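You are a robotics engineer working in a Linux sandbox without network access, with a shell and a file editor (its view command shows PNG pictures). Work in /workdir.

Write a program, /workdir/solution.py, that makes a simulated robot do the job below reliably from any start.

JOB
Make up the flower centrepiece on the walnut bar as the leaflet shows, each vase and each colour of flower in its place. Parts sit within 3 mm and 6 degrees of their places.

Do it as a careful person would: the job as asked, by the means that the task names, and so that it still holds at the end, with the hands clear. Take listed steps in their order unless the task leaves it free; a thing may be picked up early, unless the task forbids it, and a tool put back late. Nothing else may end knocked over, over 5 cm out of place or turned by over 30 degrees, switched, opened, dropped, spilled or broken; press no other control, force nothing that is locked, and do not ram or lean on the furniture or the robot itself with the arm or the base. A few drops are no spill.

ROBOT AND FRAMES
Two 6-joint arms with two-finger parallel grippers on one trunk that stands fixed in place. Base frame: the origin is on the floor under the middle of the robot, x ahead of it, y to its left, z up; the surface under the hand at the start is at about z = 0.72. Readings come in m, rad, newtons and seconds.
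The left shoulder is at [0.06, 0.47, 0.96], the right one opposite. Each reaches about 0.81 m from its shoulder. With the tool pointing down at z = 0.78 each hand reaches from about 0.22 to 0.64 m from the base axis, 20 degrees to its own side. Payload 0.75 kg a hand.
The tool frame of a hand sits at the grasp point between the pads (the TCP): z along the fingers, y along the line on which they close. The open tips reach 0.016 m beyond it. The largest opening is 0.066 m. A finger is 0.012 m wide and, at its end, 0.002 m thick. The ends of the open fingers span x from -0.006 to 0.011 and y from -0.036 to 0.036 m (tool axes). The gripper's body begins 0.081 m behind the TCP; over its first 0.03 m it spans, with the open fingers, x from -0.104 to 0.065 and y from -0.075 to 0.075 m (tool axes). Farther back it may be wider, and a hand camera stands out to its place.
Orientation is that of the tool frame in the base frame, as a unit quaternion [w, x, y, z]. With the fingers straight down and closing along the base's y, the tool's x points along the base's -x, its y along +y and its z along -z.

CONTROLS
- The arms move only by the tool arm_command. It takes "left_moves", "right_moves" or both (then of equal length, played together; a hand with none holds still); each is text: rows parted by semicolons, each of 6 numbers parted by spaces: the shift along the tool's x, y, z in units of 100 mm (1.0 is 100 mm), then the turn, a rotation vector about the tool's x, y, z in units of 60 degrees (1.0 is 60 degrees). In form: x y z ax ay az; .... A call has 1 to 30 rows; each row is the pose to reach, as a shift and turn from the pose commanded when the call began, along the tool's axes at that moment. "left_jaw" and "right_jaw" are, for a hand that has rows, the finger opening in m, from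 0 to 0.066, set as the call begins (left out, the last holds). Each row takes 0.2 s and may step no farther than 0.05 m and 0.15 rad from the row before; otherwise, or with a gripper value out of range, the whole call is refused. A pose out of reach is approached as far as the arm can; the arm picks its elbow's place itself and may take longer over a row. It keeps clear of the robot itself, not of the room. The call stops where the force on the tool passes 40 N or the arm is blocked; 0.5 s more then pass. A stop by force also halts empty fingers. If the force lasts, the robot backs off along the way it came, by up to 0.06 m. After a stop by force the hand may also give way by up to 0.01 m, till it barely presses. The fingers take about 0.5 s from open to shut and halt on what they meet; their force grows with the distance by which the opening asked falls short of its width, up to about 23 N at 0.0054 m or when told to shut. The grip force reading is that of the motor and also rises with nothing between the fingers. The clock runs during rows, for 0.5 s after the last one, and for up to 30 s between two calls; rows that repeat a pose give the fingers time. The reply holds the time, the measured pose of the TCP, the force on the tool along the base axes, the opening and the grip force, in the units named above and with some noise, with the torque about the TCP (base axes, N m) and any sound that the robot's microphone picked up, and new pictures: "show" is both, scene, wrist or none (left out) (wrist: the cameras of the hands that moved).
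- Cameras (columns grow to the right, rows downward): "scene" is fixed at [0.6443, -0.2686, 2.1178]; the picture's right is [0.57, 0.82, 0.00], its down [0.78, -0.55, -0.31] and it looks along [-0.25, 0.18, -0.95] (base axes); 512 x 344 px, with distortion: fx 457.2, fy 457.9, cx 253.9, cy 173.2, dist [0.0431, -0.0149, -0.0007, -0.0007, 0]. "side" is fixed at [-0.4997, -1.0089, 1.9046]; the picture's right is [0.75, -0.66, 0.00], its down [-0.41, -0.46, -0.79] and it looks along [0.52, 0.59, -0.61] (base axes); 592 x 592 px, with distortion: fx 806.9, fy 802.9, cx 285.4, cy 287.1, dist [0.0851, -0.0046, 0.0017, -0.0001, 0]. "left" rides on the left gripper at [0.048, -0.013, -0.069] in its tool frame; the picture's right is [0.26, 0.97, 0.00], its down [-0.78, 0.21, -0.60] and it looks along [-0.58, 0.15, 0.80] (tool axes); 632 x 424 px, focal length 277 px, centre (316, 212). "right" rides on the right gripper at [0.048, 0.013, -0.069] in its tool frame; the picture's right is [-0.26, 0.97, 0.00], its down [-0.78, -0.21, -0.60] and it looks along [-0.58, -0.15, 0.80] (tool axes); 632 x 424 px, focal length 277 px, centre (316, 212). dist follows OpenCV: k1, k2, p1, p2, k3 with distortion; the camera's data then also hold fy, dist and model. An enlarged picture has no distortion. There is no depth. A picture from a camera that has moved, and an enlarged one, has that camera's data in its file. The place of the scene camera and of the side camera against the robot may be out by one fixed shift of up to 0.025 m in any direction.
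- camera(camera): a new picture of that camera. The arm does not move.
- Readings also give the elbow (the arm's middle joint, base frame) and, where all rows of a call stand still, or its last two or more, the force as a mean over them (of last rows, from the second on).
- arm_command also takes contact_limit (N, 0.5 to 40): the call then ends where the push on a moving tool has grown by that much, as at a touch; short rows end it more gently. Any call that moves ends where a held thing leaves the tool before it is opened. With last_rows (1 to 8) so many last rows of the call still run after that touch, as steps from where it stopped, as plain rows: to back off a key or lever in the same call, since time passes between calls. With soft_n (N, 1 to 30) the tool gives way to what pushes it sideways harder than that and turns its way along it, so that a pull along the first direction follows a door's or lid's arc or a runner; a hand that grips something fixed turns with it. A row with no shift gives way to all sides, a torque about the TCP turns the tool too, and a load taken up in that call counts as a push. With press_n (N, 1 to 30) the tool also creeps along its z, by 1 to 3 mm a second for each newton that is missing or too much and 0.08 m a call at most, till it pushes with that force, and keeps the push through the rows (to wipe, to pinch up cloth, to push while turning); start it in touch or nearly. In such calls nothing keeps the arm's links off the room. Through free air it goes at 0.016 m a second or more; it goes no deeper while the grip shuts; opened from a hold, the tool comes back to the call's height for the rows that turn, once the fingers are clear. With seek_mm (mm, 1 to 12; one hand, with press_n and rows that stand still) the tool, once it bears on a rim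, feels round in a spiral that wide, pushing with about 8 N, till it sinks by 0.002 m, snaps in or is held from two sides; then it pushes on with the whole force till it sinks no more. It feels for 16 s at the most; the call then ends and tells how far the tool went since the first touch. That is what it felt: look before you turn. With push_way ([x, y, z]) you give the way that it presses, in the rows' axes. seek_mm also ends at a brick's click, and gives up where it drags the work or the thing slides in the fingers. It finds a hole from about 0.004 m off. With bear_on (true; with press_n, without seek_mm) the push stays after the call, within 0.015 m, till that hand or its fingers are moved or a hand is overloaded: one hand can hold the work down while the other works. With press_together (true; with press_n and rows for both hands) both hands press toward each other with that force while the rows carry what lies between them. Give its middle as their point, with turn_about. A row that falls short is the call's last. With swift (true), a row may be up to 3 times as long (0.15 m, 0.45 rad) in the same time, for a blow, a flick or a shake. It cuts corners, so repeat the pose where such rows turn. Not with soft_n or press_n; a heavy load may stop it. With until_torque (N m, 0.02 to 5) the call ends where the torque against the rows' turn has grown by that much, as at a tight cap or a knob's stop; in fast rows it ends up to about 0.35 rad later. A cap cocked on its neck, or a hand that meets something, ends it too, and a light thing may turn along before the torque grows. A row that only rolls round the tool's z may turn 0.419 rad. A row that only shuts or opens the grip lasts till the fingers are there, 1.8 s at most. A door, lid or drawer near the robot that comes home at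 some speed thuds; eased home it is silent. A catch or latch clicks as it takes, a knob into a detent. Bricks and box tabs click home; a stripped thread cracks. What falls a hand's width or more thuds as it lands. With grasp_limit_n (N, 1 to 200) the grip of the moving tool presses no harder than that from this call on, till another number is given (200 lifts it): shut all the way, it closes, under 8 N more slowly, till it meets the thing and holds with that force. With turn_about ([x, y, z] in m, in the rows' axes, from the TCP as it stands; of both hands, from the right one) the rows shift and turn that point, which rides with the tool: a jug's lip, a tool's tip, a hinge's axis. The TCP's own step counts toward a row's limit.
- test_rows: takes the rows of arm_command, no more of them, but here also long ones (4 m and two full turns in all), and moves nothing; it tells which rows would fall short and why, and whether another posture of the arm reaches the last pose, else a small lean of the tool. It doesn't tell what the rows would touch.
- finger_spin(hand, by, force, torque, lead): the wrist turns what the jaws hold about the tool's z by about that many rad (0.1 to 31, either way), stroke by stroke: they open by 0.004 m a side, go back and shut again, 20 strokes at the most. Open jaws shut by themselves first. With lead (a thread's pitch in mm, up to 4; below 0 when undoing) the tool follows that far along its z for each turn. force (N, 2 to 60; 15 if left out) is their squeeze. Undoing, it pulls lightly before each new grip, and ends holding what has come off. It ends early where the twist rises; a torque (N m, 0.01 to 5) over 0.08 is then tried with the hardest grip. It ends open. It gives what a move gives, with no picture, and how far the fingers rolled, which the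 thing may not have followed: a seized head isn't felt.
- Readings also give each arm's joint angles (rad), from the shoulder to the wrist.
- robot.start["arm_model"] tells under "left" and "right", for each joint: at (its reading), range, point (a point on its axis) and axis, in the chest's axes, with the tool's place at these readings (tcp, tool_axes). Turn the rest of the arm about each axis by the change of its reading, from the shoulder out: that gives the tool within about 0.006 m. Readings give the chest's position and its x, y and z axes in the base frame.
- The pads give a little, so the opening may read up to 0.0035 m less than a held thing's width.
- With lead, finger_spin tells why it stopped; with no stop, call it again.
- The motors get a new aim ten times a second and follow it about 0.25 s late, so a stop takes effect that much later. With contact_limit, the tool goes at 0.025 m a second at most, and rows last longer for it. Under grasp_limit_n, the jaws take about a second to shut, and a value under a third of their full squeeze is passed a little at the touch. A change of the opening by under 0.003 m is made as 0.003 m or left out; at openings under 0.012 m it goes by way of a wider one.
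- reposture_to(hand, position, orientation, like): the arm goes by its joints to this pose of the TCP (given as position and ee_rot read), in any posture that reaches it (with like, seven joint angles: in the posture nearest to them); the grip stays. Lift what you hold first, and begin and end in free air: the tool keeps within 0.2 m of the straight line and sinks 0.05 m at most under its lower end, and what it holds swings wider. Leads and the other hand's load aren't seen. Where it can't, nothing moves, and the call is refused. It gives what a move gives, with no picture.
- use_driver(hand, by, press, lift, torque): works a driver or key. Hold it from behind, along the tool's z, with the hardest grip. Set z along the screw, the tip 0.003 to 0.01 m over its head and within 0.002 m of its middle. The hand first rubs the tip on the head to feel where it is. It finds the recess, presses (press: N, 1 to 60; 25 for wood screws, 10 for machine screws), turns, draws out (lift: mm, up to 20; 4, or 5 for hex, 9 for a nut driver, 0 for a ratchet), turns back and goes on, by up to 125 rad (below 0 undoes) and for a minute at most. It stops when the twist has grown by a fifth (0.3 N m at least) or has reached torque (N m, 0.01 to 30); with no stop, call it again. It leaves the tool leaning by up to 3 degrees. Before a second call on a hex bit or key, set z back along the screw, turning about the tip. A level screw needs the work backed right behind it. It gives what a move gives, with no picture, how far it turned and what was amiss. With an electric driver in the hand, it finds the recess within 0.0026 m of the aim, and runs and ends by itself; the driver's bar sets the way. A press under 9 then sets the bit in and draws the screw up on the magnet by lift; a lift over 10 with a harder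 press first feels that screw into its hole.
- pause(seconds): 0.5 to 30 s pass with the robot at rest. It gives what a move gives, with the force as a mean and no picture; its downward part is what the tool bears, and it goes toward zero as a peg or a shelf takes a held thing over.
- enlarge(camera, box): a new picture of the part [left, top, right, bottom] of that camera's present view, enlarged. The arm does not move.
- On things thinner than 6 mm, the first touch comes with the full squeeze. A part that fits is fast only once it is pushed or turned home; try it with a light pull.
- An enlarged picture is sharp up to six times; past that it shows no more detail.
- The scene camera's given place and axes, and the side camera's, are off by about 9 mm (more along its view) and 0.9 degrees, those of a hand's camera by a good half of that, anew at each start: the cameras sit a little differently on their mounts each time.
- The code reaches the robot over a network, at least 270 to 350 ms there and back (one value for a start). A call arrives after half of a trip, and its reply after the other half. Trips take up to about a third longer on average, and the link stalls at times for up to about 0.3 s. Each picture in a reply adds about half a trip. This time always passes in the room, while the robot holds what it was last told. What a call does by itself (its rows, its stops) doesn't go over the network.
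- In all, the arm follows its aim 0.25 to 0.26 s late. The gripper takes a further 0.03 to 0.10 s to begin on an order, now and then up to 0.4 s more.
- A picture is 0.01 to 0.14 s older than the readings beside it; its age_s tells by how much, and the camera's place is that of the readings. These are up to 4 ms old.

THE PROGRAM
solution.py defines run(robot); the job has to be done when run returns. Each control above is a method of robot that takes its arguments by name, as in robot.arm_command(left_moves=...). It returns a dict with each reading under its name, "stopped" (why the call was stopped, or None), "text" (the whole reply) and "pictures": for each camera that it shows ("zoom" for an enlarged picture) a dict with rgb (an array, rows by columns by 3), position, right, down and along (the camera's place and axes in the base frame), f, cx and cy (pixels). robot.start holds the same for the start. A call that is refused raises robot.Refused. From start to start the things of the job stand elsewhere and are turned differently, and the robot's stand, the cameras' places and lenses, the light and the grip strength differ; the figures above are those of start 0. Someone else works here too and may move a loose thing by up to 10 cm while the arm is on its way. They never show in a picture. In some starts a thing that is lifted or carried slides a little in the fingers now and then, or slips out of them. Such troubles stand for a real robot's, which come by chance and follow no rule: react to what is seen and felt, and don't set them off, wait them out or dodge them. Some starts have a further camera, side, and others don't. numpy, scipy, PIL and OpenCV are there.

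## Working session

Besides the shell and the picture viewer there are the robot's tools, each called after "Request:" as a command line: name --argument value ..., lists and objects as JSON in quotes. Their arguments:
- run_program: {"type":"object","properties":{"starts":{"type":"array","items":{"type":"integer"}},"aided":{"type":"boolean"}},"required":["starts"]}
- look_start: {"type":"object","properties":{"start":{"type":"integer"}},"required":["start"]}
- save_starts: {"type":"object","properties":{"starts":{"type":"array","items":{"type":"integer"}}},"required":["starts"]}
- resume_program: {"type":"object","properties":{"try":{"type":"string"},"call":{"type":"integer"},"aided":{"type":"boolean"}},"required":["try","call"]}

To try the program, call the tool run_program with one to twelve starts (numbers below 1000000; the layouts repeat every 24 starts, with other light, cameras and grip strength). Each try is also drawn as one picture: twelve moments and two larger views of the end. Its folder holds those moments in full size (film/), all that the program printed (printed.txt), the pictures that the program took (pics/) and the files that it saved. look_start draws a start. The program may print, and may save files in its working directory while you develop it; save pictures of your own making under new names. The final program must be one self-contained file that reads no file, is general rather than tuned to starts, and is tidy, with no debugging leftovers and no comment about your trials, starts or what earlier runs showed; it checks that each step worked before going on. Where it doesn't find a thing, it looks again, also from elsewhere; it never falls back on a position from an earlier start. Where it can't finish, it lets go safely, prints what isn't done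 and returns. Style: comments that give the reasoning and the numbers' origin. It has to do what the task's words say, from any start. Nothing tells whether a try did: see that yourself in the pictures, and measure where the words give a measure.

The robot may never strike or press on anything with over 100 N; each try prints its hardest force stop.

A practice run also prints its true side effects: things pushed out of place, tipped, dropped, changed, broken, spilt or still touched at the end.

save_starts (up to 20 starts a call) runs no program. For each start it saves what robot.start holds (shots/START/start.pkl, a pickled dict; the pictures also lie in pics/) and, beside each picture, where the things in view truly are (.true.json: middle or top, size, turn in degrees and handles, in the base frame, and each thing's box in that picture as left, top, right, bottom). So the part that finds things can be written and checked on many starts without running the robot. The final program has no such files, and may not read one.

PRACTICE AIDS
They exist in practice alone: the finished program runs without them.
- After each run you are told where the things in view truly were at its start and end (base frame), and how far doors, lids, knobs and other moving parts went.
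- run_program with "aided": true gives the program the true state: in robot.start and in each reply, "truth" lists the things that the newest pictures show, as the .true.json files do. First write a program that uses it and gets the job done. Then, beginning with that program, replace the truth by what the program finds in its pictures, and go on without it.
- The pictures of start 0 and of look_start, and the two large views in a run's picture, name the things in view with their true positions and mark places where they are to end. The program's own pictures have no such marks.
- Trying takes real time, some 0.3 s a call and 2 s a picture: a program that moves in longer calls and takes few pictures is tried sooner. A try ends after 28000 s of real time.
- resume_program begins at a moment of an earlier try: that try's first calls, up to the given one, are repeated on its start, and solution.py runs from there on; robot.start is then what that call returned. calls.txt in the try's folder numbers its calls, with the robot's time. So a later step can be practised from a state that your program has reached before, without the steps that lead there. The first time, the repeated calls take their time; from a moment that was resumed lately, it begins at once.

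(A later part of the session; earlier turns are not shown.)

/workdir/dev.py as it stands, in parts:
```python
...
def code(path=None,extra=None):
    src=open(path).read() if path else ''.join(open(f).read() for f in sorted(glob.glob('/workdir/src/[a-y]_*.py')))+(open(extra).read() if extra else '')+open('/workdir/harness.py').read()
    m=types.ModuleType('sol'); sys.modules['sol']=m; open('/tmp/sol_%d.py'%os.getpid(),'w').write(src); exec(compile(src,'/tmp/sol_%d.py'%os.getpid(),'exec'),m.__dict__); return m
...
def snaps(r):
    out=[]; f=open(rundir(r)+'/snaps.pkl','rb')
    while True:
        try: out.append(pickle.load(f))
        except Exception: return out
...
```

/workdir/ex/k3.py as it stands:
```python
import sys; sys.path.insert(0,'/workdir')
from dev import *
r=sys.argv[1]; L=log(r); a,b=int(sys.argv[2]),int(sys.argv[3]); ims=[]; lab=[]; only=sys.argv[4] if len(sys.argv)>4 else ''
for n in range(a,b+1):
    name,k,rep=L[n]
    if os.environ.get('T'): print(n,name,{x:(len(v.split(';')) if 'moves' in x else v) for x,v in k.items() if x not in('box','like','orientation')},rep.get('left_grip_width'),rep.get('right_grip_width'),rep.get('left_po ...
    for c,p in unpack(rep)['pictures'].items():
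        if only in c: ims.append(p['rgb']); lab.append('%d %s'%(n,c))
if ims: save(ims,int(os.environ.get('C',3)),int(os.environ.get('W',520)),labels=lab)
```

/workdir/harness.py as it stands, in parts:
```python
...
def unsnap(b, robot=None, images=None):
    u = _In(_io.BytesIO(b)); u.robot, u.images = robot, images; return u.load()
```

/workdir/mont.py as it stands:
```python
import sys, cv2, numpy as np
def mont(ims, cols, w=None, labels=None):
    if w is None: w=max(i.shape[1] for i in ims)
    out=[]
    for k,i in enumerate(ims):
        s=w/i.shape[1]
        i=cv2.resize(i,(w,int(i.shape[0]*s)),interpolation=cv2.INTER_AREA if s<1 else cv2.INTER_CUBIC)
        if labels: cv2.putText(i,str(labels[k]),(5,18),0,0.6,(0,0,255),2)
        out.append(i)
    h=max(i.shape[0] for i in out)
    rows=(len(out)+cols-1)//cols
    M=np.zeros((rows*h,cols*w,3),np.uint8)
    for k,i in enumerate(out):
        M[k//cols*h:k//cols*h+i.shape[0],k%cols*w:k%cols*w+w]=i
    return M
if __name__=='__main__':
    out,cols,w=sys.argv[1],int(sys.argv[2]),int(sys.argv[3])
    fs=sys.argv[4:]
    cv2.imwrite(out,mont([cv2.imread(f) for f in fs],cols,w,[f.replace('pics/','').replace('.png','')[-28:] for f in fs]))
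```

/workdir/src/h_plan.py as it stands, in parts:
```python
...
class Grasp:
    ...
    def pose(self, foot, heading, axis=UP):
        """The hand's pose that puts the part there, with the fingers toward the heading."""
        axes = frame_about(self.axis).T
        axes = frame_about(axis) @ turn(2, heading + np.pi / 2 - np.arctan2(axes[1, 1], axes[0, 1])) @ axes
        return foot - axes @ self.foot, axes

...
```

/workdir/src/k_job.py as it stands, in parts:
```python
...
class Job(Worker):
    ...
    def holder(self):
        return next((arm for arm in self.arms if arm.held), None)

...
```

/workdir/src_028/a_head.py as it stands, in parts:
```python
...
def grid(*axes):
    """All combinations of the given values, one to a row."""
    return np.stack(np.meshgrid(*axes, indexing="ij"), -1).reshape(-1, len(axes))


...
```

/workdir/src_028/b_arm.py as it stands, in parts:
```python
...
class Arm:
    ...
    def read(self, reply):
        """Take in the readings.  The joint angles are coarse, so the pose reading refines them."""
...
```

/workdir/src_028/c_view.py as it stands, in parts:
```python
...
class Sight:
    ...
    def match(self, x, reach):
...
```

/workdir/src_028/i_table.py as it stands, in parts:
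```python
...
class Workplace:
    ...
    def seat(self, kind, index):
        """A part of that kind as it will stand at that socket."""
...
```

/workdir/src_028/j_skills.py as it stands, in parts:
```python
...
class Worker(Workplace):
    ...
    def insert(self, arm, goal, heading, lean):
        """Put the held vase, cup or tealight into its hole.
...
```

```bash
cd /workdir && ls runs | tail -15; cat ex/sum.py | head -40; sed -n 1,200p dev.py; cat harness.py
```

```text
027_start63
027_start65
027_start70
028_start40
028_start43
028_start44
028_start48
028_start50
028_start51
028_start52
028_start53
028_start54
028_start55
028_start63
028_start65
import sys,glob,re,math
for d in sorted(glob.glob('/workdir/runs/%s*'%sys.argv[1])):
    o=[]; t=open(d+'/notes.txt').read().splitlines()
    for l in t:
        m=re.match(r'\[(\d+) (\d+)s\] (.*)',l)
        if not m: continue
        n,x=m[1],m[3]; w=x.split()
        if w[0]=='inserted': o.append('%s%s'%(w[1][:2],w[2])+('x%d@%s'%(int(w[3])+1,n) if w[3]!='0' else ''))
        elif w[0]=='stood': o.append('>')
        elif w[0]=='hand': o.append('H')
        elif w[0]=='REPLAN': o.append('R@'+n)
        elif w[0]=='NB': o.append('<%s@%s>'%(x[3:90],n))
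        elif w[0]=='SETBACK': o.append('{%s@%s}'%(x[8:70],n))
        elif w[0]=='TRUTH': o.append('\n   '+x)
        elif w[0]=='Traceback': o.append('CRASH '+t[-3][:80])
        elif w[0]=='END' and w[1]!='real':
            v=[float(f) for f in re.findall(r'-?\d+\.\d*',x)]; tilt=math.hypot(v[3],v[4])
            if w[1]=='flower': o.append('%.1fd'%tilt)
            if max(abs(v[0]),abs(v[1]),abs(v[2]))>1.8+1.2*(w[1]=='flower') or tilt>2.5+3*(w[1]=='flower') or v[5]<.6: o.append('(%s@%s)'%(' '.join('%g'%round(f,1) for f in v),n))
        elif w[0]=='END': o.append('| %ss sim, %s real'%(m[2],w[2]))
    print(d.split('_')[-1],' '.join(o).replace('the flower does not sit right','X').replace('{the ','{')[:int(sys.argv[2]) if len(sys.argv)>2 else 1500]); [print(x) for x in o if 'TRUTH' in x and len(' '.join(o))>1500]
"""offline helpers: S=code() current sources; log(run); replay(run, upto)"""
import glob,pickle,cv2,numpy as np,types,sys,os
from mont import mont
def code(path=None,extra=None):
    src=open(path).read() if path else ''.join(open(f).read() for f in sorted(glob.glob('/workdir/src/[a-y]_*.py')))+(open(extra).read() if extra else '')+open('/workdir/harness.py').read()
    m=types.ModuleType('sol'); sys.modules['sol']=m; open('/tmp/sol_%d.py'%os.getpid(),'w').write(src); exec(compile(src,'/tmp/sol_%d.py'%os.getpid(),'exec'),m.__dict__); return m
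def rundir(r): return sorted(glob.glob(f'/workdir/runs/*{r}'))[-1]
def log(r):
    out=[]; f=open(rundir(r)+'/log.pkl','rb')
    while True:
        try: out.append(pickle.load(f))
        except Exception: return out
def unpack(r):
    d=dict(r); d['pictures']={c:dict(p,rgb=cv2.imdecode(p['rgb'],1)) for c,p in r.get('pictures',{}).items()}; return d
class Halt(BaseException): pass
class Replay:
    class Refused(Exception): pass
    def __init__(s,L,S,upto=10**9): s.L=L; s.i=0; s.start=unpack(L[0][2]); s.upto=upto; s.S=S
    def __getattr__(s,name):
        def call(**k):
            if s.i>=s.upto or s.i+1>=len(s.L): raise Halt()
            s.i+=1; n,a,r=s.L[s.i]; s.S._S['n']=s.i
            if n!=name: print('DIVERGED at',s.i,n,name); raise Halt()
            if 'refused' in r: raise s.Refused(r['refused'])
            return unpack(r)
        return call
def save(ims,cols,w=None,f='/workdir/v/m.png',labels=None):
    cv2.imwrite(f,mont([np.ascontiguousarray(np.clip(i,0,255).astype(np.uint8)[:,:,::-1]) for i in ims],cols,w,labels))
def draw(sight,x,im=None,k=1):
    view,thing=sight.model(x); im=cv2.resize(view.rgb,None,fx=k,fy=k,interpolation=cv2.INTER_CUBIC) if im is None else im
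    px=view.project(thing.outline(view.eye).points); good=np.zeros(len(px),bool); good[np.where(sight.used)[0][abs(sight.misses(x))<1]]=True
    for p,g in zip(px[sight.shown],good[sight.shown]): cv2.circle(im,tuple(np.round((p+.5)*k-.5).astype(int)),max(1,k//2+(k>3)*int(view.focal[0]>400)),(0,255,0) if g else (255,0,255),-1)
    return im
def snaps(r):
    out=[]; f=open(rundir(r)+'/snaps.pkl','rb')
    while True:
        try: out.append(pickle.load(f))
        except Exception: return out
def restore(S,L,b):
    a=S.unsnap(b,None,lambda n,c:cv2.imdecode(L[n][2]['pictures'][c]['rgb'],1))
    for p in a[0].parts+[x for x in a if isinstance(x,S.Part)]:
        p.radius,p.height,p.mouth,p.chamfer=S.SHAPES[p.kind]; p.__dict__.setdefault('seated',p.place is not None); p.__dict__.setdefault('lost',False); p.__dict__.setdefault('stray',False)
    for x in a:
        for v in (x if isinstance(x,list) else [x]):
            if isinstance(v,S.View): v.smooth=cv2.GaussianBlur(v.rgb.astype(np.float32),(0,0),.7)
    return a
def sub(f,a,b,n=1):
    s=open('/workdir/'+f).read(); assert s.count(a)==n or n==0 and a in s,(f,s.count(a),a); open('/workdir/'+f,'w').write(s.replace(a,b))
def crops(S,part,views,Z,size=(600,460),raw=False):
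    sights,x=S._S['last'][:2]; ims=[]
    for i,v in enumerate(views):
        k=4; im=cv2.resize(v.rgb,None,fx=k,fy=k,interpolation=cv2.INTER_CUBIC)
        if not raw:
            for sg in sights[i::len(views)]: im=draw(sg,x,im,k)
        c=v.project(part.foot+part.axis*(part.height+part.sunk)/2)*k; h=Z*v.scale(part.middle)*k/2; g=size[1]/2/h
        im=cv2.warpAffine(im,np.array([[g,0,size[0]/2-g*c[0]],[0,g,size[1]/2-g*c[1]]]),size,flags=cv2.INTER_AREA)
        ims.append(im[::-1,::-1] if v.axes[2,1]>0 else im)
    return ims


# ---- development harness (not part of the final program) ----
import pickle as _pk, time as _tm, traceback as _tb
np.set_printoptions(precision=4, suppress=True, linewidth=200)
_S = {'n': 0, 'f': None, 't': 0, 'pics': {}, 'snaps': None}
def note(*a):
    s = '[%d %.0fs] ' % (_S['n'], _S['t']) + ' '.join(('%.4f' % x if isinstance(x, float) else str(x)) for x in a)
    if _S['f']: _S['f'].write(s + '\n'); _S['f'].flush()
    else: print(s)
def _pack(r):
    d = dict(r); d['pictures'] = {c: dict(p, rgb=cv2.imencode('.png', np.asarray(p['rgb']), [cv2.IMWRITE_PNG_COMPRESSION, 1])[1]) for c, p in (r.get('pictures') or {}).items()}
    return d
class _Logged:
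    def __init__(s, robot):
        s.r = robot; s.start = robot.start; s.Refused = robot.Refused; s.f = open('log.pkl', 'wb'); _pk.dump(('start', {}, _pack(s.start)), s.f)
    def __getattr__(s, name):
        def call(**k):
            _S['n'] += 1
            try: r = getattr(s.r, name)(**k)
            except s.Refused as e:
                _pk.dump((name, k, {'refused': str(e)}), s.f); s.f.flush(); note('REFUSED', name, e); raise
            _S['pics'].update({id(p['rgb']): (_S['n'], c, p['rgb'].shape) for c, p in (r.get('pictures') or {}).items()})
            _S['t'] = r.get('time', _S['t']); _pk.dump((name, k, _pack(r)), s.f); s.f.flush(); return r
        return call
_run = run
def run(robot):
    _S['f'] = open('notes.txt', 'w'); _S['snaps'] = open('snaps.pkl', 'wb'); t0 = _tm.time()
    try: _run(_Logged(robot))
    except Exception:
        note(_tb.format_exc()); print('CRASH', _tb.format_exc()[-300:])
    if 'truth' in robot.start:
        T = robot.camera(camera='scene')['truth']; b = [t for t in T if 'bar' in t['name']]
        if b:
            B = Bar(*b[0]['centre'][:2], np.radians(b[0]['yaw'])); o = []
            for t in T:
                if t is not b[0]:
                    c = np.array(t['centre']); d = [norm((c - B.socket(i))[:2]) for i in range(10)]; i = int(np.argmin(d))
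                    if 'chrys' in t['name'] or d[i] > .003 or t['tilt'] > 2: o.append('%s%d:%.0f/%d' % (t['name'][:2], i, 1000 * d[i], t['tilt']))
            note('TRUTH', len(T), ' '.join(sorted(o)))
    note('END real %.0f s cpu %.0f s' % (_tm.time() - t0, _tm.process_time()))
def dump(job):
    v = job.view; d = dict(v.__dict__, smooth=None, rgb=np.clip(v.rgb, 0, 255).astype(np.uint8))
    _pk.dump((d, job.bar.place, [a.calibration for a in job.arms], job.camera.correction), open('ov.pkl', 'wb'))
import io as _io
class _Out(_pk.Pickler):
    def persistent_id(s, o):
        if isinstance(o, type) and globals().get(o.__name__) is o and o.__module__ not in ('builtins',) and not o.__module__.startswith(('scipy', 'numpy')): return ('cls', o.__name__)
        if isinstance(o, _Logged): return ('robot',)
        if isinstance(o, np.ndarray) and o.ndim == 3 and o.size > 50000:
            k = _S['pics'].get(id(o))
            if not k and _S.get('keep') and o.shape[1] > 1000 and any(o is v.rgb for v in _S['keep']): return ('png', cv2.imencode('.png', np.clip(o, 0, 255).astype(np.uint8))[1].tobytes())
            return ('img',) + (k[:2] if k and o.dtype == np.uint8 else (None, None))
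class _In(_pk.Unpickler):
    robot = None; images = None
    def persistent_load(s, k):
        if k[0] == 'cls': return globals()[k[1]]
        if k[0] == 'robot': return s.robot
        if k[0] == 'png': return cv2.imdecode(np.frombuffer(k[1], np.uint8), 1)
        return s.images(*k[1:]) if s.images and k[1] is not None else np.zeros((424, 632, 3), np.uint8)
def snap(tag, *a):
    if not _S['snaps']: return
    _S['keep'] = [v for v in a if isinstance(v, View)]
    b = _io.BytesIO(); _Out(b).dump(a); _pk.dump((_S['n'], tag, b.getvalue()), _S['snaps']); _S['snaps'].flush()
def unsnap(b, robot=None, images=None):
    u = _In(_io.BytesIO(b)); u.robot, u.images = robot, images; return u.load()
```

```bash
cd /workdir && awk -F'[][ ]' '$2>=700 && $2<=790' runs/028_start53/notes.txt | grep -v '\] way' | cut -c1-170 | head -70; T=1 python3 ex/k3.py 028_start53 715 745 | tail -40
```

```text
[701 1881s] align 212 311 [ 0.4 -0.9 -0.2] [[-0.4, -1.1, 0.2], [0.3, 1.4, 1.0]]
[701 1881s] measure tealight [[34, 37], [18, 21]] [ 0.2 -0.7  0.3 -3.3 -7.2] 0.90 0.006
[701 1881s] seen [ 2.  -1.1 -2.9] [4.  0.2]
[701 1881s] inserted tealight 9 0
[706 1892s] align 172 336 [0.3 0.3 0. ] [[-0.3, -1.4, 0.6], [0.2, 1.3, -0.7]]
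[706 1892s] measure tealight [[18, 51], [14, 51]] [  0.6   1.3  -0.  -22.6 -48.1] 0.31 0.012
[706 1892s] measure tealight [[16, 51], [7, 51]] [ -0.1   0.6   0.3 -26.3  -0.8] 0.23 0.014
[706 1892s] unclear tealight 9 [-1.8  0.4 -0. ] [ 3.  -0.6] 0.3137
[706 1892s] watch left 0.4119 0.2600 [-15.6057  28.    ]
[708 1902s] watch right 0.7326 0.1700 [-3.2757 28.    ]
[714 1913s] align 147 332 [-0.3  1.8  0.6] [[0.4, -0.6, -0.3], [-0.3, 0.0, 0.5]]
[714 1913s] measure tealight [[11, 51], [10, 51]] [-0.1  0.2  0.  25.9 10.3] 0.21 0.011
[714 1913s] measure tealight [[14, 51], [12, 51]] [ -0.2  -0.1   0.1  13.5 -47.4] 0.25 0.006
[714 1913s] unclear tealight 9 [-0.2 -0.4  8.1] [1.  7.7] 0.2549
[714 1913s] watch left 0.4862 0.1700 [-37.0452  20.    ]
[716 1920s] watch right 0.6845 0.1700 [ 8.3123 28.    ]
[722 1930s] align 142 326 [-0.1 -0.4  0.3] [[0.3, 0.5, -0.1], [-0.3, -0.3, 0.4]]
[722 1930s] measure tealight [[13, 51], [7, 51]] [  0.4   0.9  -0.  -15.1 -12.2] 0.20 0.009
[722 1930s] measure tealight [[13, 51], [18, 51]] [  0.7   0.4  -0.3  -9.7 -36.5] 0.30 0.008
[722 1930s] unclear tealight 9 [-0.8  0.6  7.6] [-10.4  -3. ] 0.3039
[722 1930s] watch left 0.7855 0.2100 [-11.299  46.   ]
[724 1937s] watch right 0.6180 0.2600 [12.4831 46.    ]
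[731 1953s] align 135 354 [ 0.1 -0.7  1.6] [[-0.0, 0.9, 1.9], [-0.0, -0.6, -0.2]]
[731 1953s] SETBACK the bar is not where it was
[734 1966s] find_bar 982 1235 [ 0.8  0.9 -0.8]
[736 1966s] survey False 20 {'white': 2, 'red': 3, 'yellow': 2}
[736 1966s] === plan tealight None 9 free 0.8336 direct 0.8336 relay 0.0000
[736 1966s] watch right 0.9474 0.1700 [ 1.6245 46.    ]
[738 1982s] measure tealight [[27, 51]] [ -0.9  -0.2   0.2 -30.6 -18.9] 0.53 0.021
[738 1982s] SETBACK the tealight is not where it was
[740 1988s] find_bar 985 1235 [ 0.8  0.9 -0.8]
[748 1988s] survey True 19 {'white': 2, 'red': 3, 'yellow': 2}
[748 1988s] NB hunt tealight None
[748 1988s] watch left 0.8231 0.1700 [-5.8892 36.    ]
[751 2011s] watch right 0.7078 0.2600 [-3.1428 36.    ]
[757 2023s] align 157 317 [ 1.1  0.2 -0. ] [[0.2, 0.5, 1.3], [-0.6, -0.5, 0.5]]
[757 2023s] measure tealight [[13, 51], [4, 51]] [ -0.5   0.1   0.1 -11.1  -7.7] 0.17 0.010
[757 2023s] measure tealight [[18, 51], [8, 51]] [-0.3  0.2 -0.1 -5.4  5.9] 0.25 0.007
[757 2023s] unclear tealight 9 [-0.1 -0.2  1.9] [4.6 7.5] 0.2549
[757 2023s] watch left 0.8208 0.1700 [ 2.7439 20.    ]
[759 2033s] watch right 0.5548 0.2600 [ 8.2453 36.    ]
[765 2042s] align 153 307 [-0.   0.   0.3] [[0.5, 0.5, 0.9], [-0.5, -0.5, 0.5]]
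[765 2042s] measure tealight [[18, 51], [5, 51]] [ -0.3   0.6   0.2 -23.4   8.4] 0.23 0.009
[765 2042s] measure tealight [[23, 51], [11, 51]] [  0.2   0.6   0.1 -21.   31.6] 0.33 0.006
[765 2042s] unclear tealight 9 [-0.4  0.3  4.1] [-13.9  -4.5] 0.3333
[765 2042s] watch left 1.0496 0.1700 [ 8.509 46.   ]
[767 2050s] watch right 0.8643 0.3300 [-7.5522 46.    ]
[773 2061s] align 148 314 [ 0.2  0.  -2.3] [[0.1, 0.5, 1.5], [-0.1, -0.5, 0.4]]
[773 2061s] measure tealight [[10, 51], [7, 51]] [ -0.5   0.1   0.3  27.3 -16.8] 0.17 0.023
[773 2061s] measure tealight [[10, 51], [7, 51]] [  0.1   0.5  -0.2  -9.2 -13. ] 0.17 0.013
[773 2061s] unclear tealight 9 [-0.1 -0.7  0.3] [0.6 1.7] 0.1667
[773 2061s] NB gone tealight 9
[773 2061s] watch right 0.0269 0.2100 [-12.7577  46.    ]
[775 2076s] watch right -0.4848 0.1700 [-147.2423   56.    ]
[777 2088s] measure tealight [[30, 79], [23, 78]] [ -0.5   0.2  -0.2  24.6 -22.4] 0.34 0.010
[777 2088s] NB stray tealight [ 0.343 -0.26   0.773] [ 0.11  0.75 -0.65] 0.3376
[777 2088s] watch left 0.5680 0.4200 [-30.1645  56.    ]
[779 2108s] watch left -0.4022 0.2600 [-2.7577 46.    ]
[781 2125s] watch left -0.4690 0.2100 [22.7577 46.    ]
[784 2141s] measure tealight [[32, 79], [33, 65]] [  0.3   0.2   0.8 -18.2   1.4] 0.45 0.012
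[784 2141s] NB stray tealight [0.427 0.062 0.775] [0.94 0.21 0.26] 0.4514
[784 2141s] watch right 0.3781 0.3300 [ 7.2423 46.    ]
[786 2166s] watch right 0.1139 0.3300 [ 2.7577 46.    ]
[789 2179s] measure tealight [[29, 79], [33, 51]] [ -1.2  -1.6   2.  -97.9 -19.8] 0.48 0.018
[789 2179s] NB stray tealight [ 0.446 -0.25   0.74 ] [-0.1  -0.6  -0.79] 0.4769
[789 2179s] watch left 0.4142 0.4200 [-25.335  56.   ]
715 arm_command {'left_jaw': 0.066, 'left_moves': 14} 0.0645 0.0654 [0.4006, -0.0448, 0.8175] [0.3634, -0.1611, 0.8451] None
716 arm_command {'left_moves': 1, 'show': 'wrist'} 0.0645 0.0654 [0.4009, -0.045, 0.8176] [0.3634, -0.1612, 0.8452] None
717 arm_command {'right_jaw': 0.066, 'right_moves': 8} 0.0645 0.0654 [0.4014, -0.0451, 0.818] [0.3631, -0.1598, 0.8447] None
718 arm_command {'right_moves': 1, 'show': 'wrist'} 0.0645 0.0654 [0.4016, -0.0451, 0.818] [0.3632, -0.1596, 0.8448] None
719 pause {'seconds': 0.5} 0.0645 0.0654 [0.4018, -0.0452, 0.818] [0.3635, -0.1591, 0.8447] None
720 enlarge {'camera': 'left'} None None None None None
721 pause {'seconds': 0.5} 0.0645 0.0654 [0.4023, -0.045, 0.8177] [0.3636, -0.1588, 0.8448] None
722 enlarge {'camera': 'right'} None None None None None
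723 arm_command {'left_jaw': 0.066, 'left_moves': 14} 0.0645 0.0654 [0.4028, -0.0576, 0.8938] [0.3636, -0.1583, 0.8449] None
724 arm_command {'left_moves': 1, 'show': 'wrist'} 0.0645 0.0654 [0.4029, -0.0578, 0.8939] [0.3636, -0.1582, 0.8449] None
725 arm_command {'right_jaw': 0.066, 'right_moves': 30} 0.0645 0.0654 [0.4029, -0.0585, 0.894] [0.3609, -0.2094, 0.928] None
726 arm_command {'right_jaw': 0.066, 'right_moves': 6} 0.0645 0.0654 [0.4028, -0.0586, 0.8939] [0.3628, -0.207, 0.9336] None
727 arm_command {'right_moves': 1, 'show': 'wrist'} 0.0645 0.0654 [0.4028, -0.0587, 0.8939] [0.3631, -0.207, 0.934] None
728 pause {'seconds': 0.5} 0.0645 0.0654 [0.4028, -0.0588, 0.8938] [0.3633, -0.2067, 0.9345] None
729 enlarge {'camera': 'left'} None None None None None
730 pause {'seconds': 0.5} 0.0645 0.0654 [0.4028, -0.059, 0.8937] [0.3636, -0.2066, 0.935] None
731 enlarge {'camera': 'right'} None None None None None
732 arm_command {'left_moves': 30} 0.0645 0.0654 [0.2346, 0.5007, 1.101] [0.3645, -0.2063, 0.9368] None
733 arm_command {'right_moves': 19} 0.0645 0.0654 [0.2348, 0.5011, 1.1016] [0.2357, -0.4808, 1.1006] None
734 enlarge {'camera': 'scene'} None None None None None
735 camera {'camera': 'scene'} None None None None None
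736 enlarge {'camera': 'scene'} None None None None None
737 arm_command {'right_jaw': 0.066, 'right_moves': 25} 0.0645 0.0654 [0.235, 0.5015, 1.1025] [0.3672, -0.1181, 0.8462] None
738 arm_command {'right_moves': 1, 'show': 'wrist'} 0.0645 0.0654 [0.235, 0.5015, 1.1026] [0.3673, -0.1179, 0.8463] None
739 arm_command {'right_moves': 25} 0.0645 0.0654 [0.235, 0.5016, 1.1028] [0.2362, -0.4795, 1.0991] None
740 enlarge {'camera': 'scene'} None None None None None
741 camera {'camera': 'scene'} None None None None None
742 enlarge {'camera': 'scene'} None None None None None
743 camera {'camera': 'scene'} None None None None None
744 enlarge {'camera': 'scene'} None None None None None
745 enlarge {'camera': 'scene'} None None None None None
```

```bash
cd /workdir && cat ex/k3.py; python3 ex/k3.py 028_start53 699 738; grep -n "tealight [78]" runs/028_start53/notes.txt | head; grep TRUTH runs/028_start53/notes.txt
```

```text
import sys; sys.path.insert(0,'/workdir')
from dev import *
r=sys.argv[1]; L=log(r); a,b=int(sys.argv[2]),int(sys.argv[3]); ims=[]; lab=[]; only=sys.argv[4] if len(sys.argv)>4 else ''
for n in range(a,b+1):
    name,k,rep=L[n]
    if os.environ.get('T'): print(n,name,{x:(len(v.split(';')) if 'moves' in x else v) for x,v in k.items() if x not in('box','like','orientation')},rep.get('left_grip_width'),rep.get('right_grip_width'),rep.get('left_position'),rep.get('right_position'),rep.get('stopped'))
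    for c,p in unpack(rep)['pictures'].items():
        if only in c: ims.append(p['rgb']); lab.append('%d %s'%(n,c))
if ims: save(ims,int(os.environ.get('C',3)),int(os.environ.get('W',520)),labels=lab)
508:[605 1622s] insert tealight 7 left 0.0700 [-0.78  0.76  1.23  0.    0.95 -0.01]
518:[617 1645s] inserted tealight 7 0
521:[622 1656s] END tealight 7 [0.4 1.  0.4] [ 0.3 -0.5] 0.9510
542:[646 1740s] insert tealight 8 left 0.0700 [-0.96  0.82  1.19  0.19  0.71 -0.37]
551:[656 1761s] inserted tealight 8 0
554:[661 1770s] END tealight 8 [-0.1  0.7 -0.3] [-0.3 -0.4] 0.8137
1140:[1446 4023s] END tealight 7 [-0.   0.8 -0.2] [-0.1 -0.3] 0.8627
1143:[1450 4029s] END tealight 8 [-0.3  0.5 -0.3] [ 0.2 -0.1] 0.8727
[1504 4140s] TRUTH 16 ch0:5/4 ch1:6/5 ch2:5/4 ch3:5/5 ch4:5/3 ch5:4/4 ch6:4/3
```

View /workdir/v/m.png

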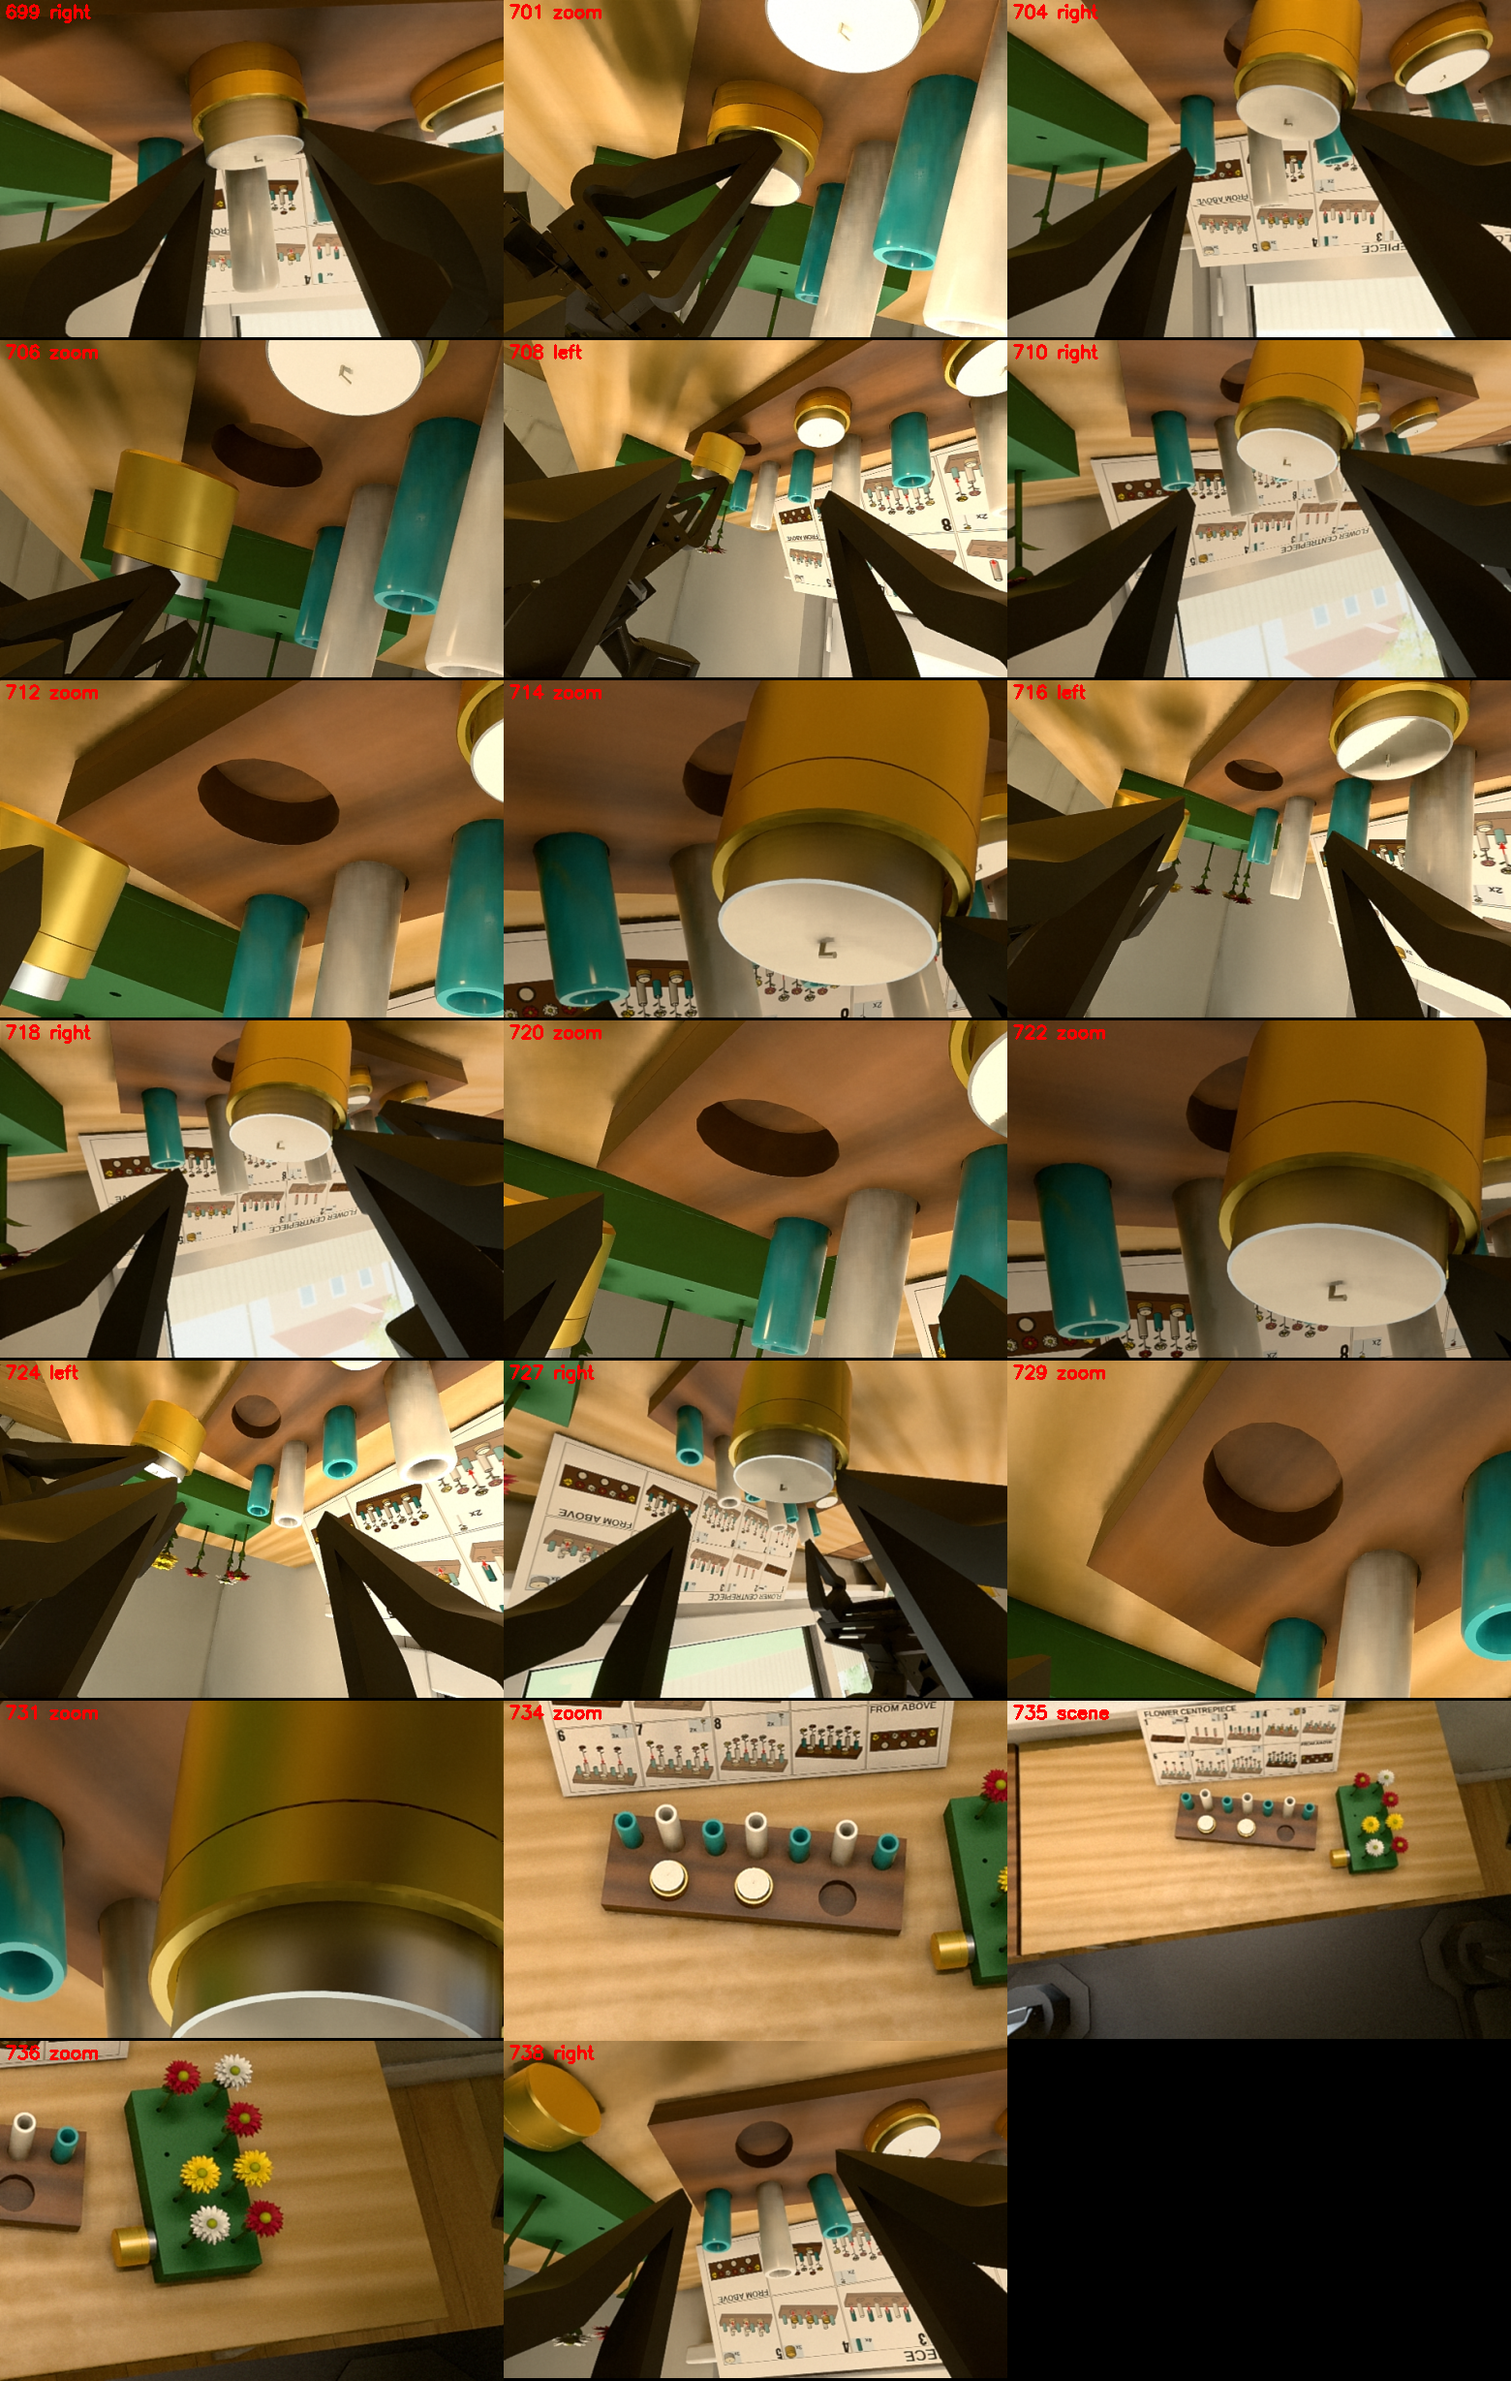

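```bash
cd /workdir && cat > ex/te1.py <<'E'
import sys,re; sys.path.insert(0,'/workdir')
from dev import *
S=code()
for d in sorted(sum([glob.glob('/workdir/runs/%s*'%r) for r in sys.argv[1:]],[])):
    r=d.split('/')[-1]; t=open(d+'/notes.txt').read()
    ns=[(int(m[1]),int(m[2])) for m in re.finditer(r'\[(\d+) \d+s\] inserted tealight (\d)',t)]
    sn=snaps(r); o=[]
    for n,pl in ns:
        b=[s for s in sn if s[0]==n and s[1]=='measure'][-1]; job,part=S.unsnap(b[2])[:2]
        arm=job.holder(); tcp,ax=arm.pose()
        b2=[s for s in sn if s[0]>n and s[1]=='align'][0]; j2=S.unsnap(b2[2])[0]; g=j2.arms[job.arms.index(arm)].grasp
        tips=tcp+S.grid([.0035-.0055,.0035+.0055],[-.019,.019],[.016])@ax.T
        rim=job.seat('tealight',pl).foot+.0075*S.UP
        low=((S.grid([.0035-.0055,.0035+.0055],[-.019,.019],[.016])-g.foot)@g.axis).min()
        foot=tcp+ax@g.foot
        o.append('p%d low%.1f foot%.1f tip%.1f side%.1f'%(g.pitch,1000*low,1000*(foot-rim)[2],1000*(tips[:,2].min()-rim[2]),1000*(foot-rim)@ax[:,1]))
    print(r,' | '.join(o))
E
python3 ex/te1.py 027 028 2>&1 | tail -30
```

```text
027_start33 p15 low7.5 foot-6.8 tip0.8 side1.1 | p40 low7.2 foot-5.7 tip1.0 side-2.3 | p30 low7.2 foot-5.8 tip1.2 side0.5
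027_start40 p15 low6.2 foot-5.6 tip0.6 side-1.1 | p30 low6.4 foot-5.6 tip0.9 side-0.4 | p40 low6.3 foot-6.0 tip-1.1 side-0.8
027_start42 p15 low5.8 foot-5.4 tip0.1 side-1.5 | p40 low6.0 foot-5.6 tip0.2 side-2.1 | p0 low4.3 foot-3.7 tip-0.1 side1.7
027_start43 p30 low6.2 foot-5.2 tip0.2 side-2.0 | p40 low5.8 foot-4.2 tip0.9 side0.6 | p30 low7.7 foot-4.7 tip1.8 side1.6 | p15 low11.2 foot-5.8 tip5.6 side1.1
027_start44 
027_start45 p15 low6.3 foot-5.4 tip0.5 side-1.1 | p40 low5.8 foot-4.3 tip1.0 side-2.2 | p30 low8.0 foot-6.1 tip1.5 side0.9
027_start47 p15 low7.0 foot-5.6 tip1.7 side-0.5 | p40 low6.3 foot-5.8 tip0.0 side-1.7 | p15 low6.0 foot-4.6 tip1.4 side-0.1
027_start49 p40 low6.2 foot-6.1 tip0.1 side-0.5 | p40 low7.0 foot-4.5 tip2.4 side1.2 | p30 low5.9 foot-4.4 tip2.0 side2.3
027_start62 p15 low6.8 foot-6.0 tip0.9 side-0.4 | p30 low6.5 foot-6.3 tip0.1 side0.3 | p50 low9.5 foot-6.9 tip2.2 side1.0
027_start63 p15 low7.6 foot-5.8 tip1.8 side0.2 | p30 low7.2 foot-5.7 tip1.0 side-2.6 | p40 low6.9 foot-6.0 tip0.8 side-0.6
027_start65 
027_start70 p50 low6.2 foot-3.4 tip2.1 side-1.9 | p40 low6.8 foot-4.1 tip2.1 side1.7 | p15 low5.2 foot-4.0 tip1.4 side-0.3
028_start40 p15 low7.2 foot-4.2 tip2.8 side-0.3 | p30 low6.8 foot-2.2 tip4.8 side-0.1 | p40 low8.8 foot-3.3 tip4.3 side-0.5
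028_start43 p30 low7.3 foot-3.6 tip3.0 side-1.0 | p40 low6.4 foot-3.3 tip3.0 side0.9 | p30 low10.4 foot-5.0 tip4.3 side-0.1
028_start44 p15 low5.9 foot-4.2 tip1.9 side-0.0 | p30 low6.3 foot-4.8 tip0.8 side0.6 | p40 low8.4 foot-5.8 tip2.4 side-0.1
028_start48 p15 low6.6 foot-2.9 tip3.2 side0.7 | p40 low6.3 foot-3.0 tip3.7 side-0.7 | p30 low8.7 foot-3.0 tip5.1 side1.2
028_start50 p30 low7.2 foot-1.7 tip5.1 side1.0 | p30 low6.1 foot-5.3 tip0.8 side-0.3 | p50 low6.3 foot-6.0 tip-0.1 side-0.5
028_start51 p30 low7.6 foot-3.2 tip3.2 side0.3 | p40 low8.1 foot-2.8 tip4.7 side0.2 | p30 low8.3 foot-5.0 tip2.1 side0.2
028_start52 p15 low6.1 foot-2.8 tip3.2 side-0.1 | p40 low7.6 foot-3.2 tip3.7 side0.1 | p15 low6.6 foot-3.2 tip3.6 side1.2
028_start53 p15 low6.5 foot-4.0 tip2.3 side0.6 | p30 low7.0 foot-2.9 tip4.1 side0.7 | p40 low4.1 foot-2.9 tip-0.1 side1.1
028_start54 p15 low6.8 foot-3.4 tip3.7 side-1.0 | p30 low7.5 foot-5.1 tip2.7 side-0.1 | p30 low10.5 foot-3.1 tip6.6 side-0.1
028_start55 p40 low6.8 foot-3.1 tip3.6 side-1.0 | p50 low5.6 foot-2.5 tip3.4 side-0.3 | p30 low6.9 foot-3.0 tip3.8 side-0.1
028_start63 
028_start65 p30 low7.1 foot-3.5 tip3.1 side-0.0 | p40 low6.8 foot-4.1 tip2.6 side0.9 | p30 low8.0 foot-3.5 tip4.0 side1.5
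```

```bash
cd /workdir && for s in 43 48 51 55; do echo == $s; grep -E "END flower|NB reseat|NB inspect|insert flower|SETBACK" runs/028_start$s/notes.txt | python3 -c "
import sys,re,math
o=[]
for l in sys.stdin:
    m=re.match(r'\[(\d+) (\d+)s\] (.*)',l); x=m[3]; w=x.split()
    if w[0]=='END':
        v=[float(f) for f in re.findall(r'-?\d+\.\d*',x)]; o.append('%ss f%s=%.1f(%.0f,%.0f)'%(m[2],w[2],math.hypot(v[3],v[4]),v[0],v[1]))
    elif w[0]=='insert': o.append('\n@%s plant%s %s'%(m[1],w[2],w[3]))
    else: o.append('\n@%s %s'%(m[1],x[:50]))
print(' '.join(o))
"; done
```

```text
== 43

@740 plant3 right 2067s f3=4.6(-2,0) 
@758 NB reseat 3 ('right', 0.126, 20) 8.0000 2085s f3=4.3(-1,1) 2139s f3=2.4(0,2) 
@827 plant1 right 2297s f1=1.9(-0,2) 
@868 plant5 right 2408s f5=2.7(-0,2) 
@925 plant0 left 2590s f0=4.6(-1,0) 
@943 NB reseat 0 ('left', 0.126, 20) -48.0000 2615s f0=4.9(-0,1) 2654s f0=2.8(-3,1) 
@973 NB reseat 0 ('left', 0.126, 20) -48.0000 2670s f0=3.0(-2,-0) 2699s f0=6.2(0,-2) 
@994 NB reseat 0 ('left', 0.126, 20) -48.0000 2715s f0=6.0(0,-2) 2749s f0=2.5(-2,-1) 
@1037 plant6 right 2847s f6=2.8(1,-1) 
@1080 plant2 right 2972s f2=2.7(-2,-2) 
@1130 plant4 right 3126s f4=4.6(1,0) 
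@1154 NB reseat 4 ('right', 0.126, 72) -8.0000 
@1167 SETBACK the fingers did not close on the flower 
@1179 NB reseat 4 ('right', 0.088, 74) -16.0000 3220s f4=5.6(1,1) 3254s f4=8.3(-4,-1) 
@1203 NB reseat 4 ('right', 0.088, 74) -16.0000 3270s f4=7.6(-4,-1) 3306s f4=2.3(-2,-2) 
@1227 NB inspect 3390s f0=2.6(-1,-1) 3395s f1=2.0(2,2) 3401s f2=8.2(-4,-2) 3416s f2=8.6(-4,-2) 3422s f3=8.3(3,-4) 3438s f3=8.2(3,-4) 3446s f4=2.2(-1,-2) 3470s f5=7.6(-2,-2) 3477s f6=3.0(0,-1) 
@1324 NB reseat 3 ('right', 0.126, 35) 0.0000 3523s f3=8.6(3,-4) 3547s f3=3.3(-1,1) 
@1352 NB reseat 5 ('right', 0.126, 20) -8.0000 3592s f5=7.5(-2,-2) 3619s f5=4.5(-1,0) 
@1372 NB reseat 5 ('right', 0.126, 20) -8.0000 3635s f5=4.6(-1,-0) 3662s f5=5.6(-2,1) 
@1393 NB reseat 5 ('right', 0.126, 20) -8.0000 3678s f5=5.3(-2,2) 3710s f5=5.4(2,0) 
@1417 NB reseat 5 ('right', 0.126, 20) -8.0000 3735s f5=5.8(2,-1) 3769s f5=7.4(-3,-2) 
@1440 NB reseat 5 ('right', 0.126, 20) -8.0000 3787s f5=7.4(-3,-2) 3812s f5=6.1(-2,0) 
@1459 NB reseat 5 ('right', 0.126, 20) -8.0000 3828s f5=6.2(-2,0) 3865s f5=3.6(1,0) 
@1494 NB reseat 2 ('left', 0.088, 74) -20.0000 3914s f2=8.7(-5,-2) 3954s f2=8.1(-4,0) 
@1522 NB reseat 2 ('left', 0.126, 80) -12.0000 3973s f2=7.7(-4,0) 4002s f2=4.4(1,-0) 
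@1544 NB inspect 4085s f0=3.0(-1,-1) 4090s f1=2.4(2,2) 4096s f2=4.0(0,-0) 4120s f3=3.3(-0,1) 4126s f4=8.2(-4,-1) 4144s f4=8.2(-4,-1) 4150s f5=4.3(-0,-0) 4155s f6=3.0(1,-1) 
@1633 NB reseat 4 ('right', 0.088, 74) -16.0000 4203s f4=8.2(-4,-2) 4235s f4=3.0(-1,-2) 
@1658 NB inspect 4316s f0=3.1(-1,-1) 4321s f1=2.4(1,2) 4343s f2=4.9(-0,0) 4348s f3=3.3(-0,1) 4354s f4=3.1(-0,-1) 4360s f5=3.4(1,2) 4383s f6=2.8(1,-1)
== 48

@818 plant3 right 2112s f3=3.9(1,0) 
@883 plant1 left 2340s f1=3.2(0,1) 
@926 plant5 right 2453s f5=2.2(0,2) 
@989 plant0 left 2639s f0=8.8(-1,4) 
@1007 NB reseat 0 ('left', 0.126, 20) -28.0000 2658s f0=8.9(-1,5) 2689s f0=4.3(4,-4) 
@1027 NB reseat 0 ('left', 0.126, 20) -28.0000 2702s f0=3.5(-1,-0) 2776s f0=4.6(-0,0) 
@1100 plant6 right 2876s f6=3.8(4,3) 
@1114 NB reseat 6 ('right', 0.126, 20) 48.0000 2892s f6=3.9(4,3) 2931s f6=7.9(-3,-3) 
@1143 NB reseat 6 ('right', 0.126, 20) 48.0000 2945s f6=8.1(-3,-3) 2982s f6=6.6(2,2) 
@1168 NB reseat 6 ('right', 0.126, 20) 48.0000 2996s f6=6.6(2,1) 3030s f6=8.6(2,4) 
@1190 NB reseat 6 ('right', 0.126, 20) 48.0000 3046s f6=8.4(1,3) 3073s f6=4.0(1,-1) 
@1233 plant2 right 3183s f2=2.5(-1,-2) 
@1272 plant4 right 3299s f4=1.9(-0,-2) 
@1294 NB inspect 3397s f0=5.5(0,1) 3403s f1=3.5(-0,1) 3411s f2=6.1(2,-1) 3429s f2=5.9(2,-1) 3435s f3=4.0(1,1) 3441s f4=2.4(1,-2) 3467s f5=3.1(0,1) 3473s f6=8.0(-3,-3) 3489s f6=7.9(-2,-3) 
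@1397 NB reseat 0 ('left', 0.126, 20) -28.0000 3531s f0=5.2(-1,1) 3570s f0=4.5(3,-4) 
@1425 NB reseat 0 ('left', 0.126, 20) -28.0000 3585s f0=3.5(-0,-2) 3618s f0=3.4(-2,0) 
@1459 NB reseat 6 ('right', 0.126, 20) 48.0000 3665s f6=8.1(-3,-3) 3709s f6=5.7(1,2) 
@1489 NB reseat 6 ('right', 0.126, 20) 48.0000 3726s f6=6.0(2,2) 3755s f6=3.8(1,-0) 
@1521 NB reseat 2 ('right', 0.088, 74) 24.0000 3802s f2=7.4(3,-1) 3845s f2=4.0(-1,0) 
@1551 NB inspect 3947s f0=3.6(-0,-1) 3953s f1=4.2(-0,-0) 3960s f2=4.0(-1,0) 3985s f3=4.2(1,1) 4010s f4=2.7(1,-2) 4016s f5=2.6(0,2) 4022s f6=4.5(-0,-2)
== 51

@779 plant3 right 2092s f3=8.4(2,3) 
@796 NB reseat 3 ('right', 0.126, 35) 4.0000 2117s f3=8.5(3,3) 2159s f3=3.8(-1,0) 
@846 plant1 right 2304s f1=3.1(-0,1) 
@896 plant5 right 2408s f5=2.5(1,2) 
@955 plant0 left 2574s f0=5.2(-4,2) 
@975 NB reseat 0 ('left', 0.126, 20) -40.0000 2594s f0=4.7(-2,1) 2710s f0=7.9(4,-1) 
@1058 NB reseat 0 ('left', 0.126, 20) -40.0000 2726s f0=8.0(4,-1) 2760s f0=2.3(-0,-2) 
@1105 plant6 right 2878s f6=8.7(-3,3) 
@1127 NB reseat 6 ('right', 0.126, 20) 40.0000 2896s f6=8.8(-3,3) 2923s f6=6.2(2,1) 
@1147 NB reseat 6 ('right', 0.126, 20) 40.0000 2938s f6=6.4(2,1) 2993s f6=5.8(2,2) 
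@1181 NB reseat 6 ('right', 0.126, 20) 40.0000 3012s f6=6.0(2,2) 3044s f6=2.7(2,-1) 
@1227 plant2 right 3153s f2=4.5(3,1) 
@1246 NB reseat 2 ('left', 0.126, 80) -8.0000 3193s f2=3.8(3,-1) 3221s f2=8.1(-2,2) 
@1272 NB reseat 2 ('left', 0.126, 72) -4.0000 3240s f2=8.1(-2,3) 3273s f2=5.4(2,1) 
@1299 NB reseat 2 ('left', 0.126, 72) -4.0000 3288s f2=5.5(-1,1) 3319s f2=5.2(2,1) 
@1346 plant4 right 3456s f4=2.3(-2,-2) 
@1370 NB inspect 3533s f0=1.8(-2,-1) 3539s f1=3.1(-1,1) 3564s f2=5.3(-1,1) 3570s f3=4.5(-1,-0) 3576s f4=2.4(-1,-1) 3599s f5=2.9(1,1) 3606s f6=2.9(1,-1) 
@1458 NB reseat 2 ('left', 0.126, 72) -4.0000 3660s f2=5.1(1,0) 3705s f2=3.8(0,-2) 
@1495 NB inspect 3786s f0=2.0(-2,-1) 3791s f1=3.3(-1,1) 3815s f2=4.6(-2,-0) 3820s f3=4.3(-1,0) 3826s f4=3.3(0,-1) 3851s f5=3.2(2,1) 3857s f6=3.2(1,-1)
== 55

@790 plant3 right 2018s f3=2.9(-1,1) 
@849 plant1 left 2179s f1=8.9(-1,4) 
@873 NB reseat 1 ('left', 0.126, 50) -24.0000 2198s f1=8.8(-1,4) 2253s f1=8.3(-1,-4) 
@911 NB reseat 1 ('left', 0.126, 50) -24.0000 2269s f1=8.5(-1,-4) 2308s f1=3.5(-1,1) 
@961 plant5 right 2424s f5=3.9(-1,-0) 
@1024 plant0 left 2588s f0=4.6(0,-0) 
@1044 NB reseat 0 ('left', 0.126, 35) -36.0000 2602s f0=4.5(-0,0) 2628s f0=2.1(-2,-1) 
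@1087 plant6 right 2737s f6=3.8(2,0) 
@1153 SETBACK the fingers did not close on the flower 
@1196 plant2 left 3016s f2=2.5(-0,-2) 
@1242 plant4 right 3131s f4=4.9(1,1) 
@1260 NB reseat 4 ('right', 0.126, 72) -16.0000 3152s f4=4.6(0,0) 3190s f4=5.8(-2,-1) 
@1289 NB reseat 4 ('right', 0.088, 74) 12.0000 3206s f4=5.6(-2,-1) 3246s f4=8.4(-2,3) 
@1314 NB reseat 4 ('right', 0.126, 72) -16.0000 3261s f4=8.3(-2,3) 3295s f4=2.3(1,-2) 
@1341 NB inspect 3393s f0=2.6(-1,-2) 3400s f1=4.6(-2,0) 3405s f2=3.5(-1,-1) 3425s f3=3.0(-1,1) 3431s f4=2.1(0,-2) 3438s f5=5.7(-1,-1) 3454s f5=5.6(-1,-1) 3462s f6=5.0(1,1) 
@1437 NB reseat 5 ('right', 0.126, 35) -4.0000 3505s f5=5.5(-1,-1) 3532s f5=3.1(0,2) 
@1457 NB inspect 3624s f0=2.5(-1,-2) 3629s f1=4.8(-2,-0) 3636s f2=3.4(-1,-1) 3657s f3=3.0(-1,1) 3663s f4=2.2(1,-2) 3669s f5=3.5(0,1) 3693s f6=5.1(1,1)
```

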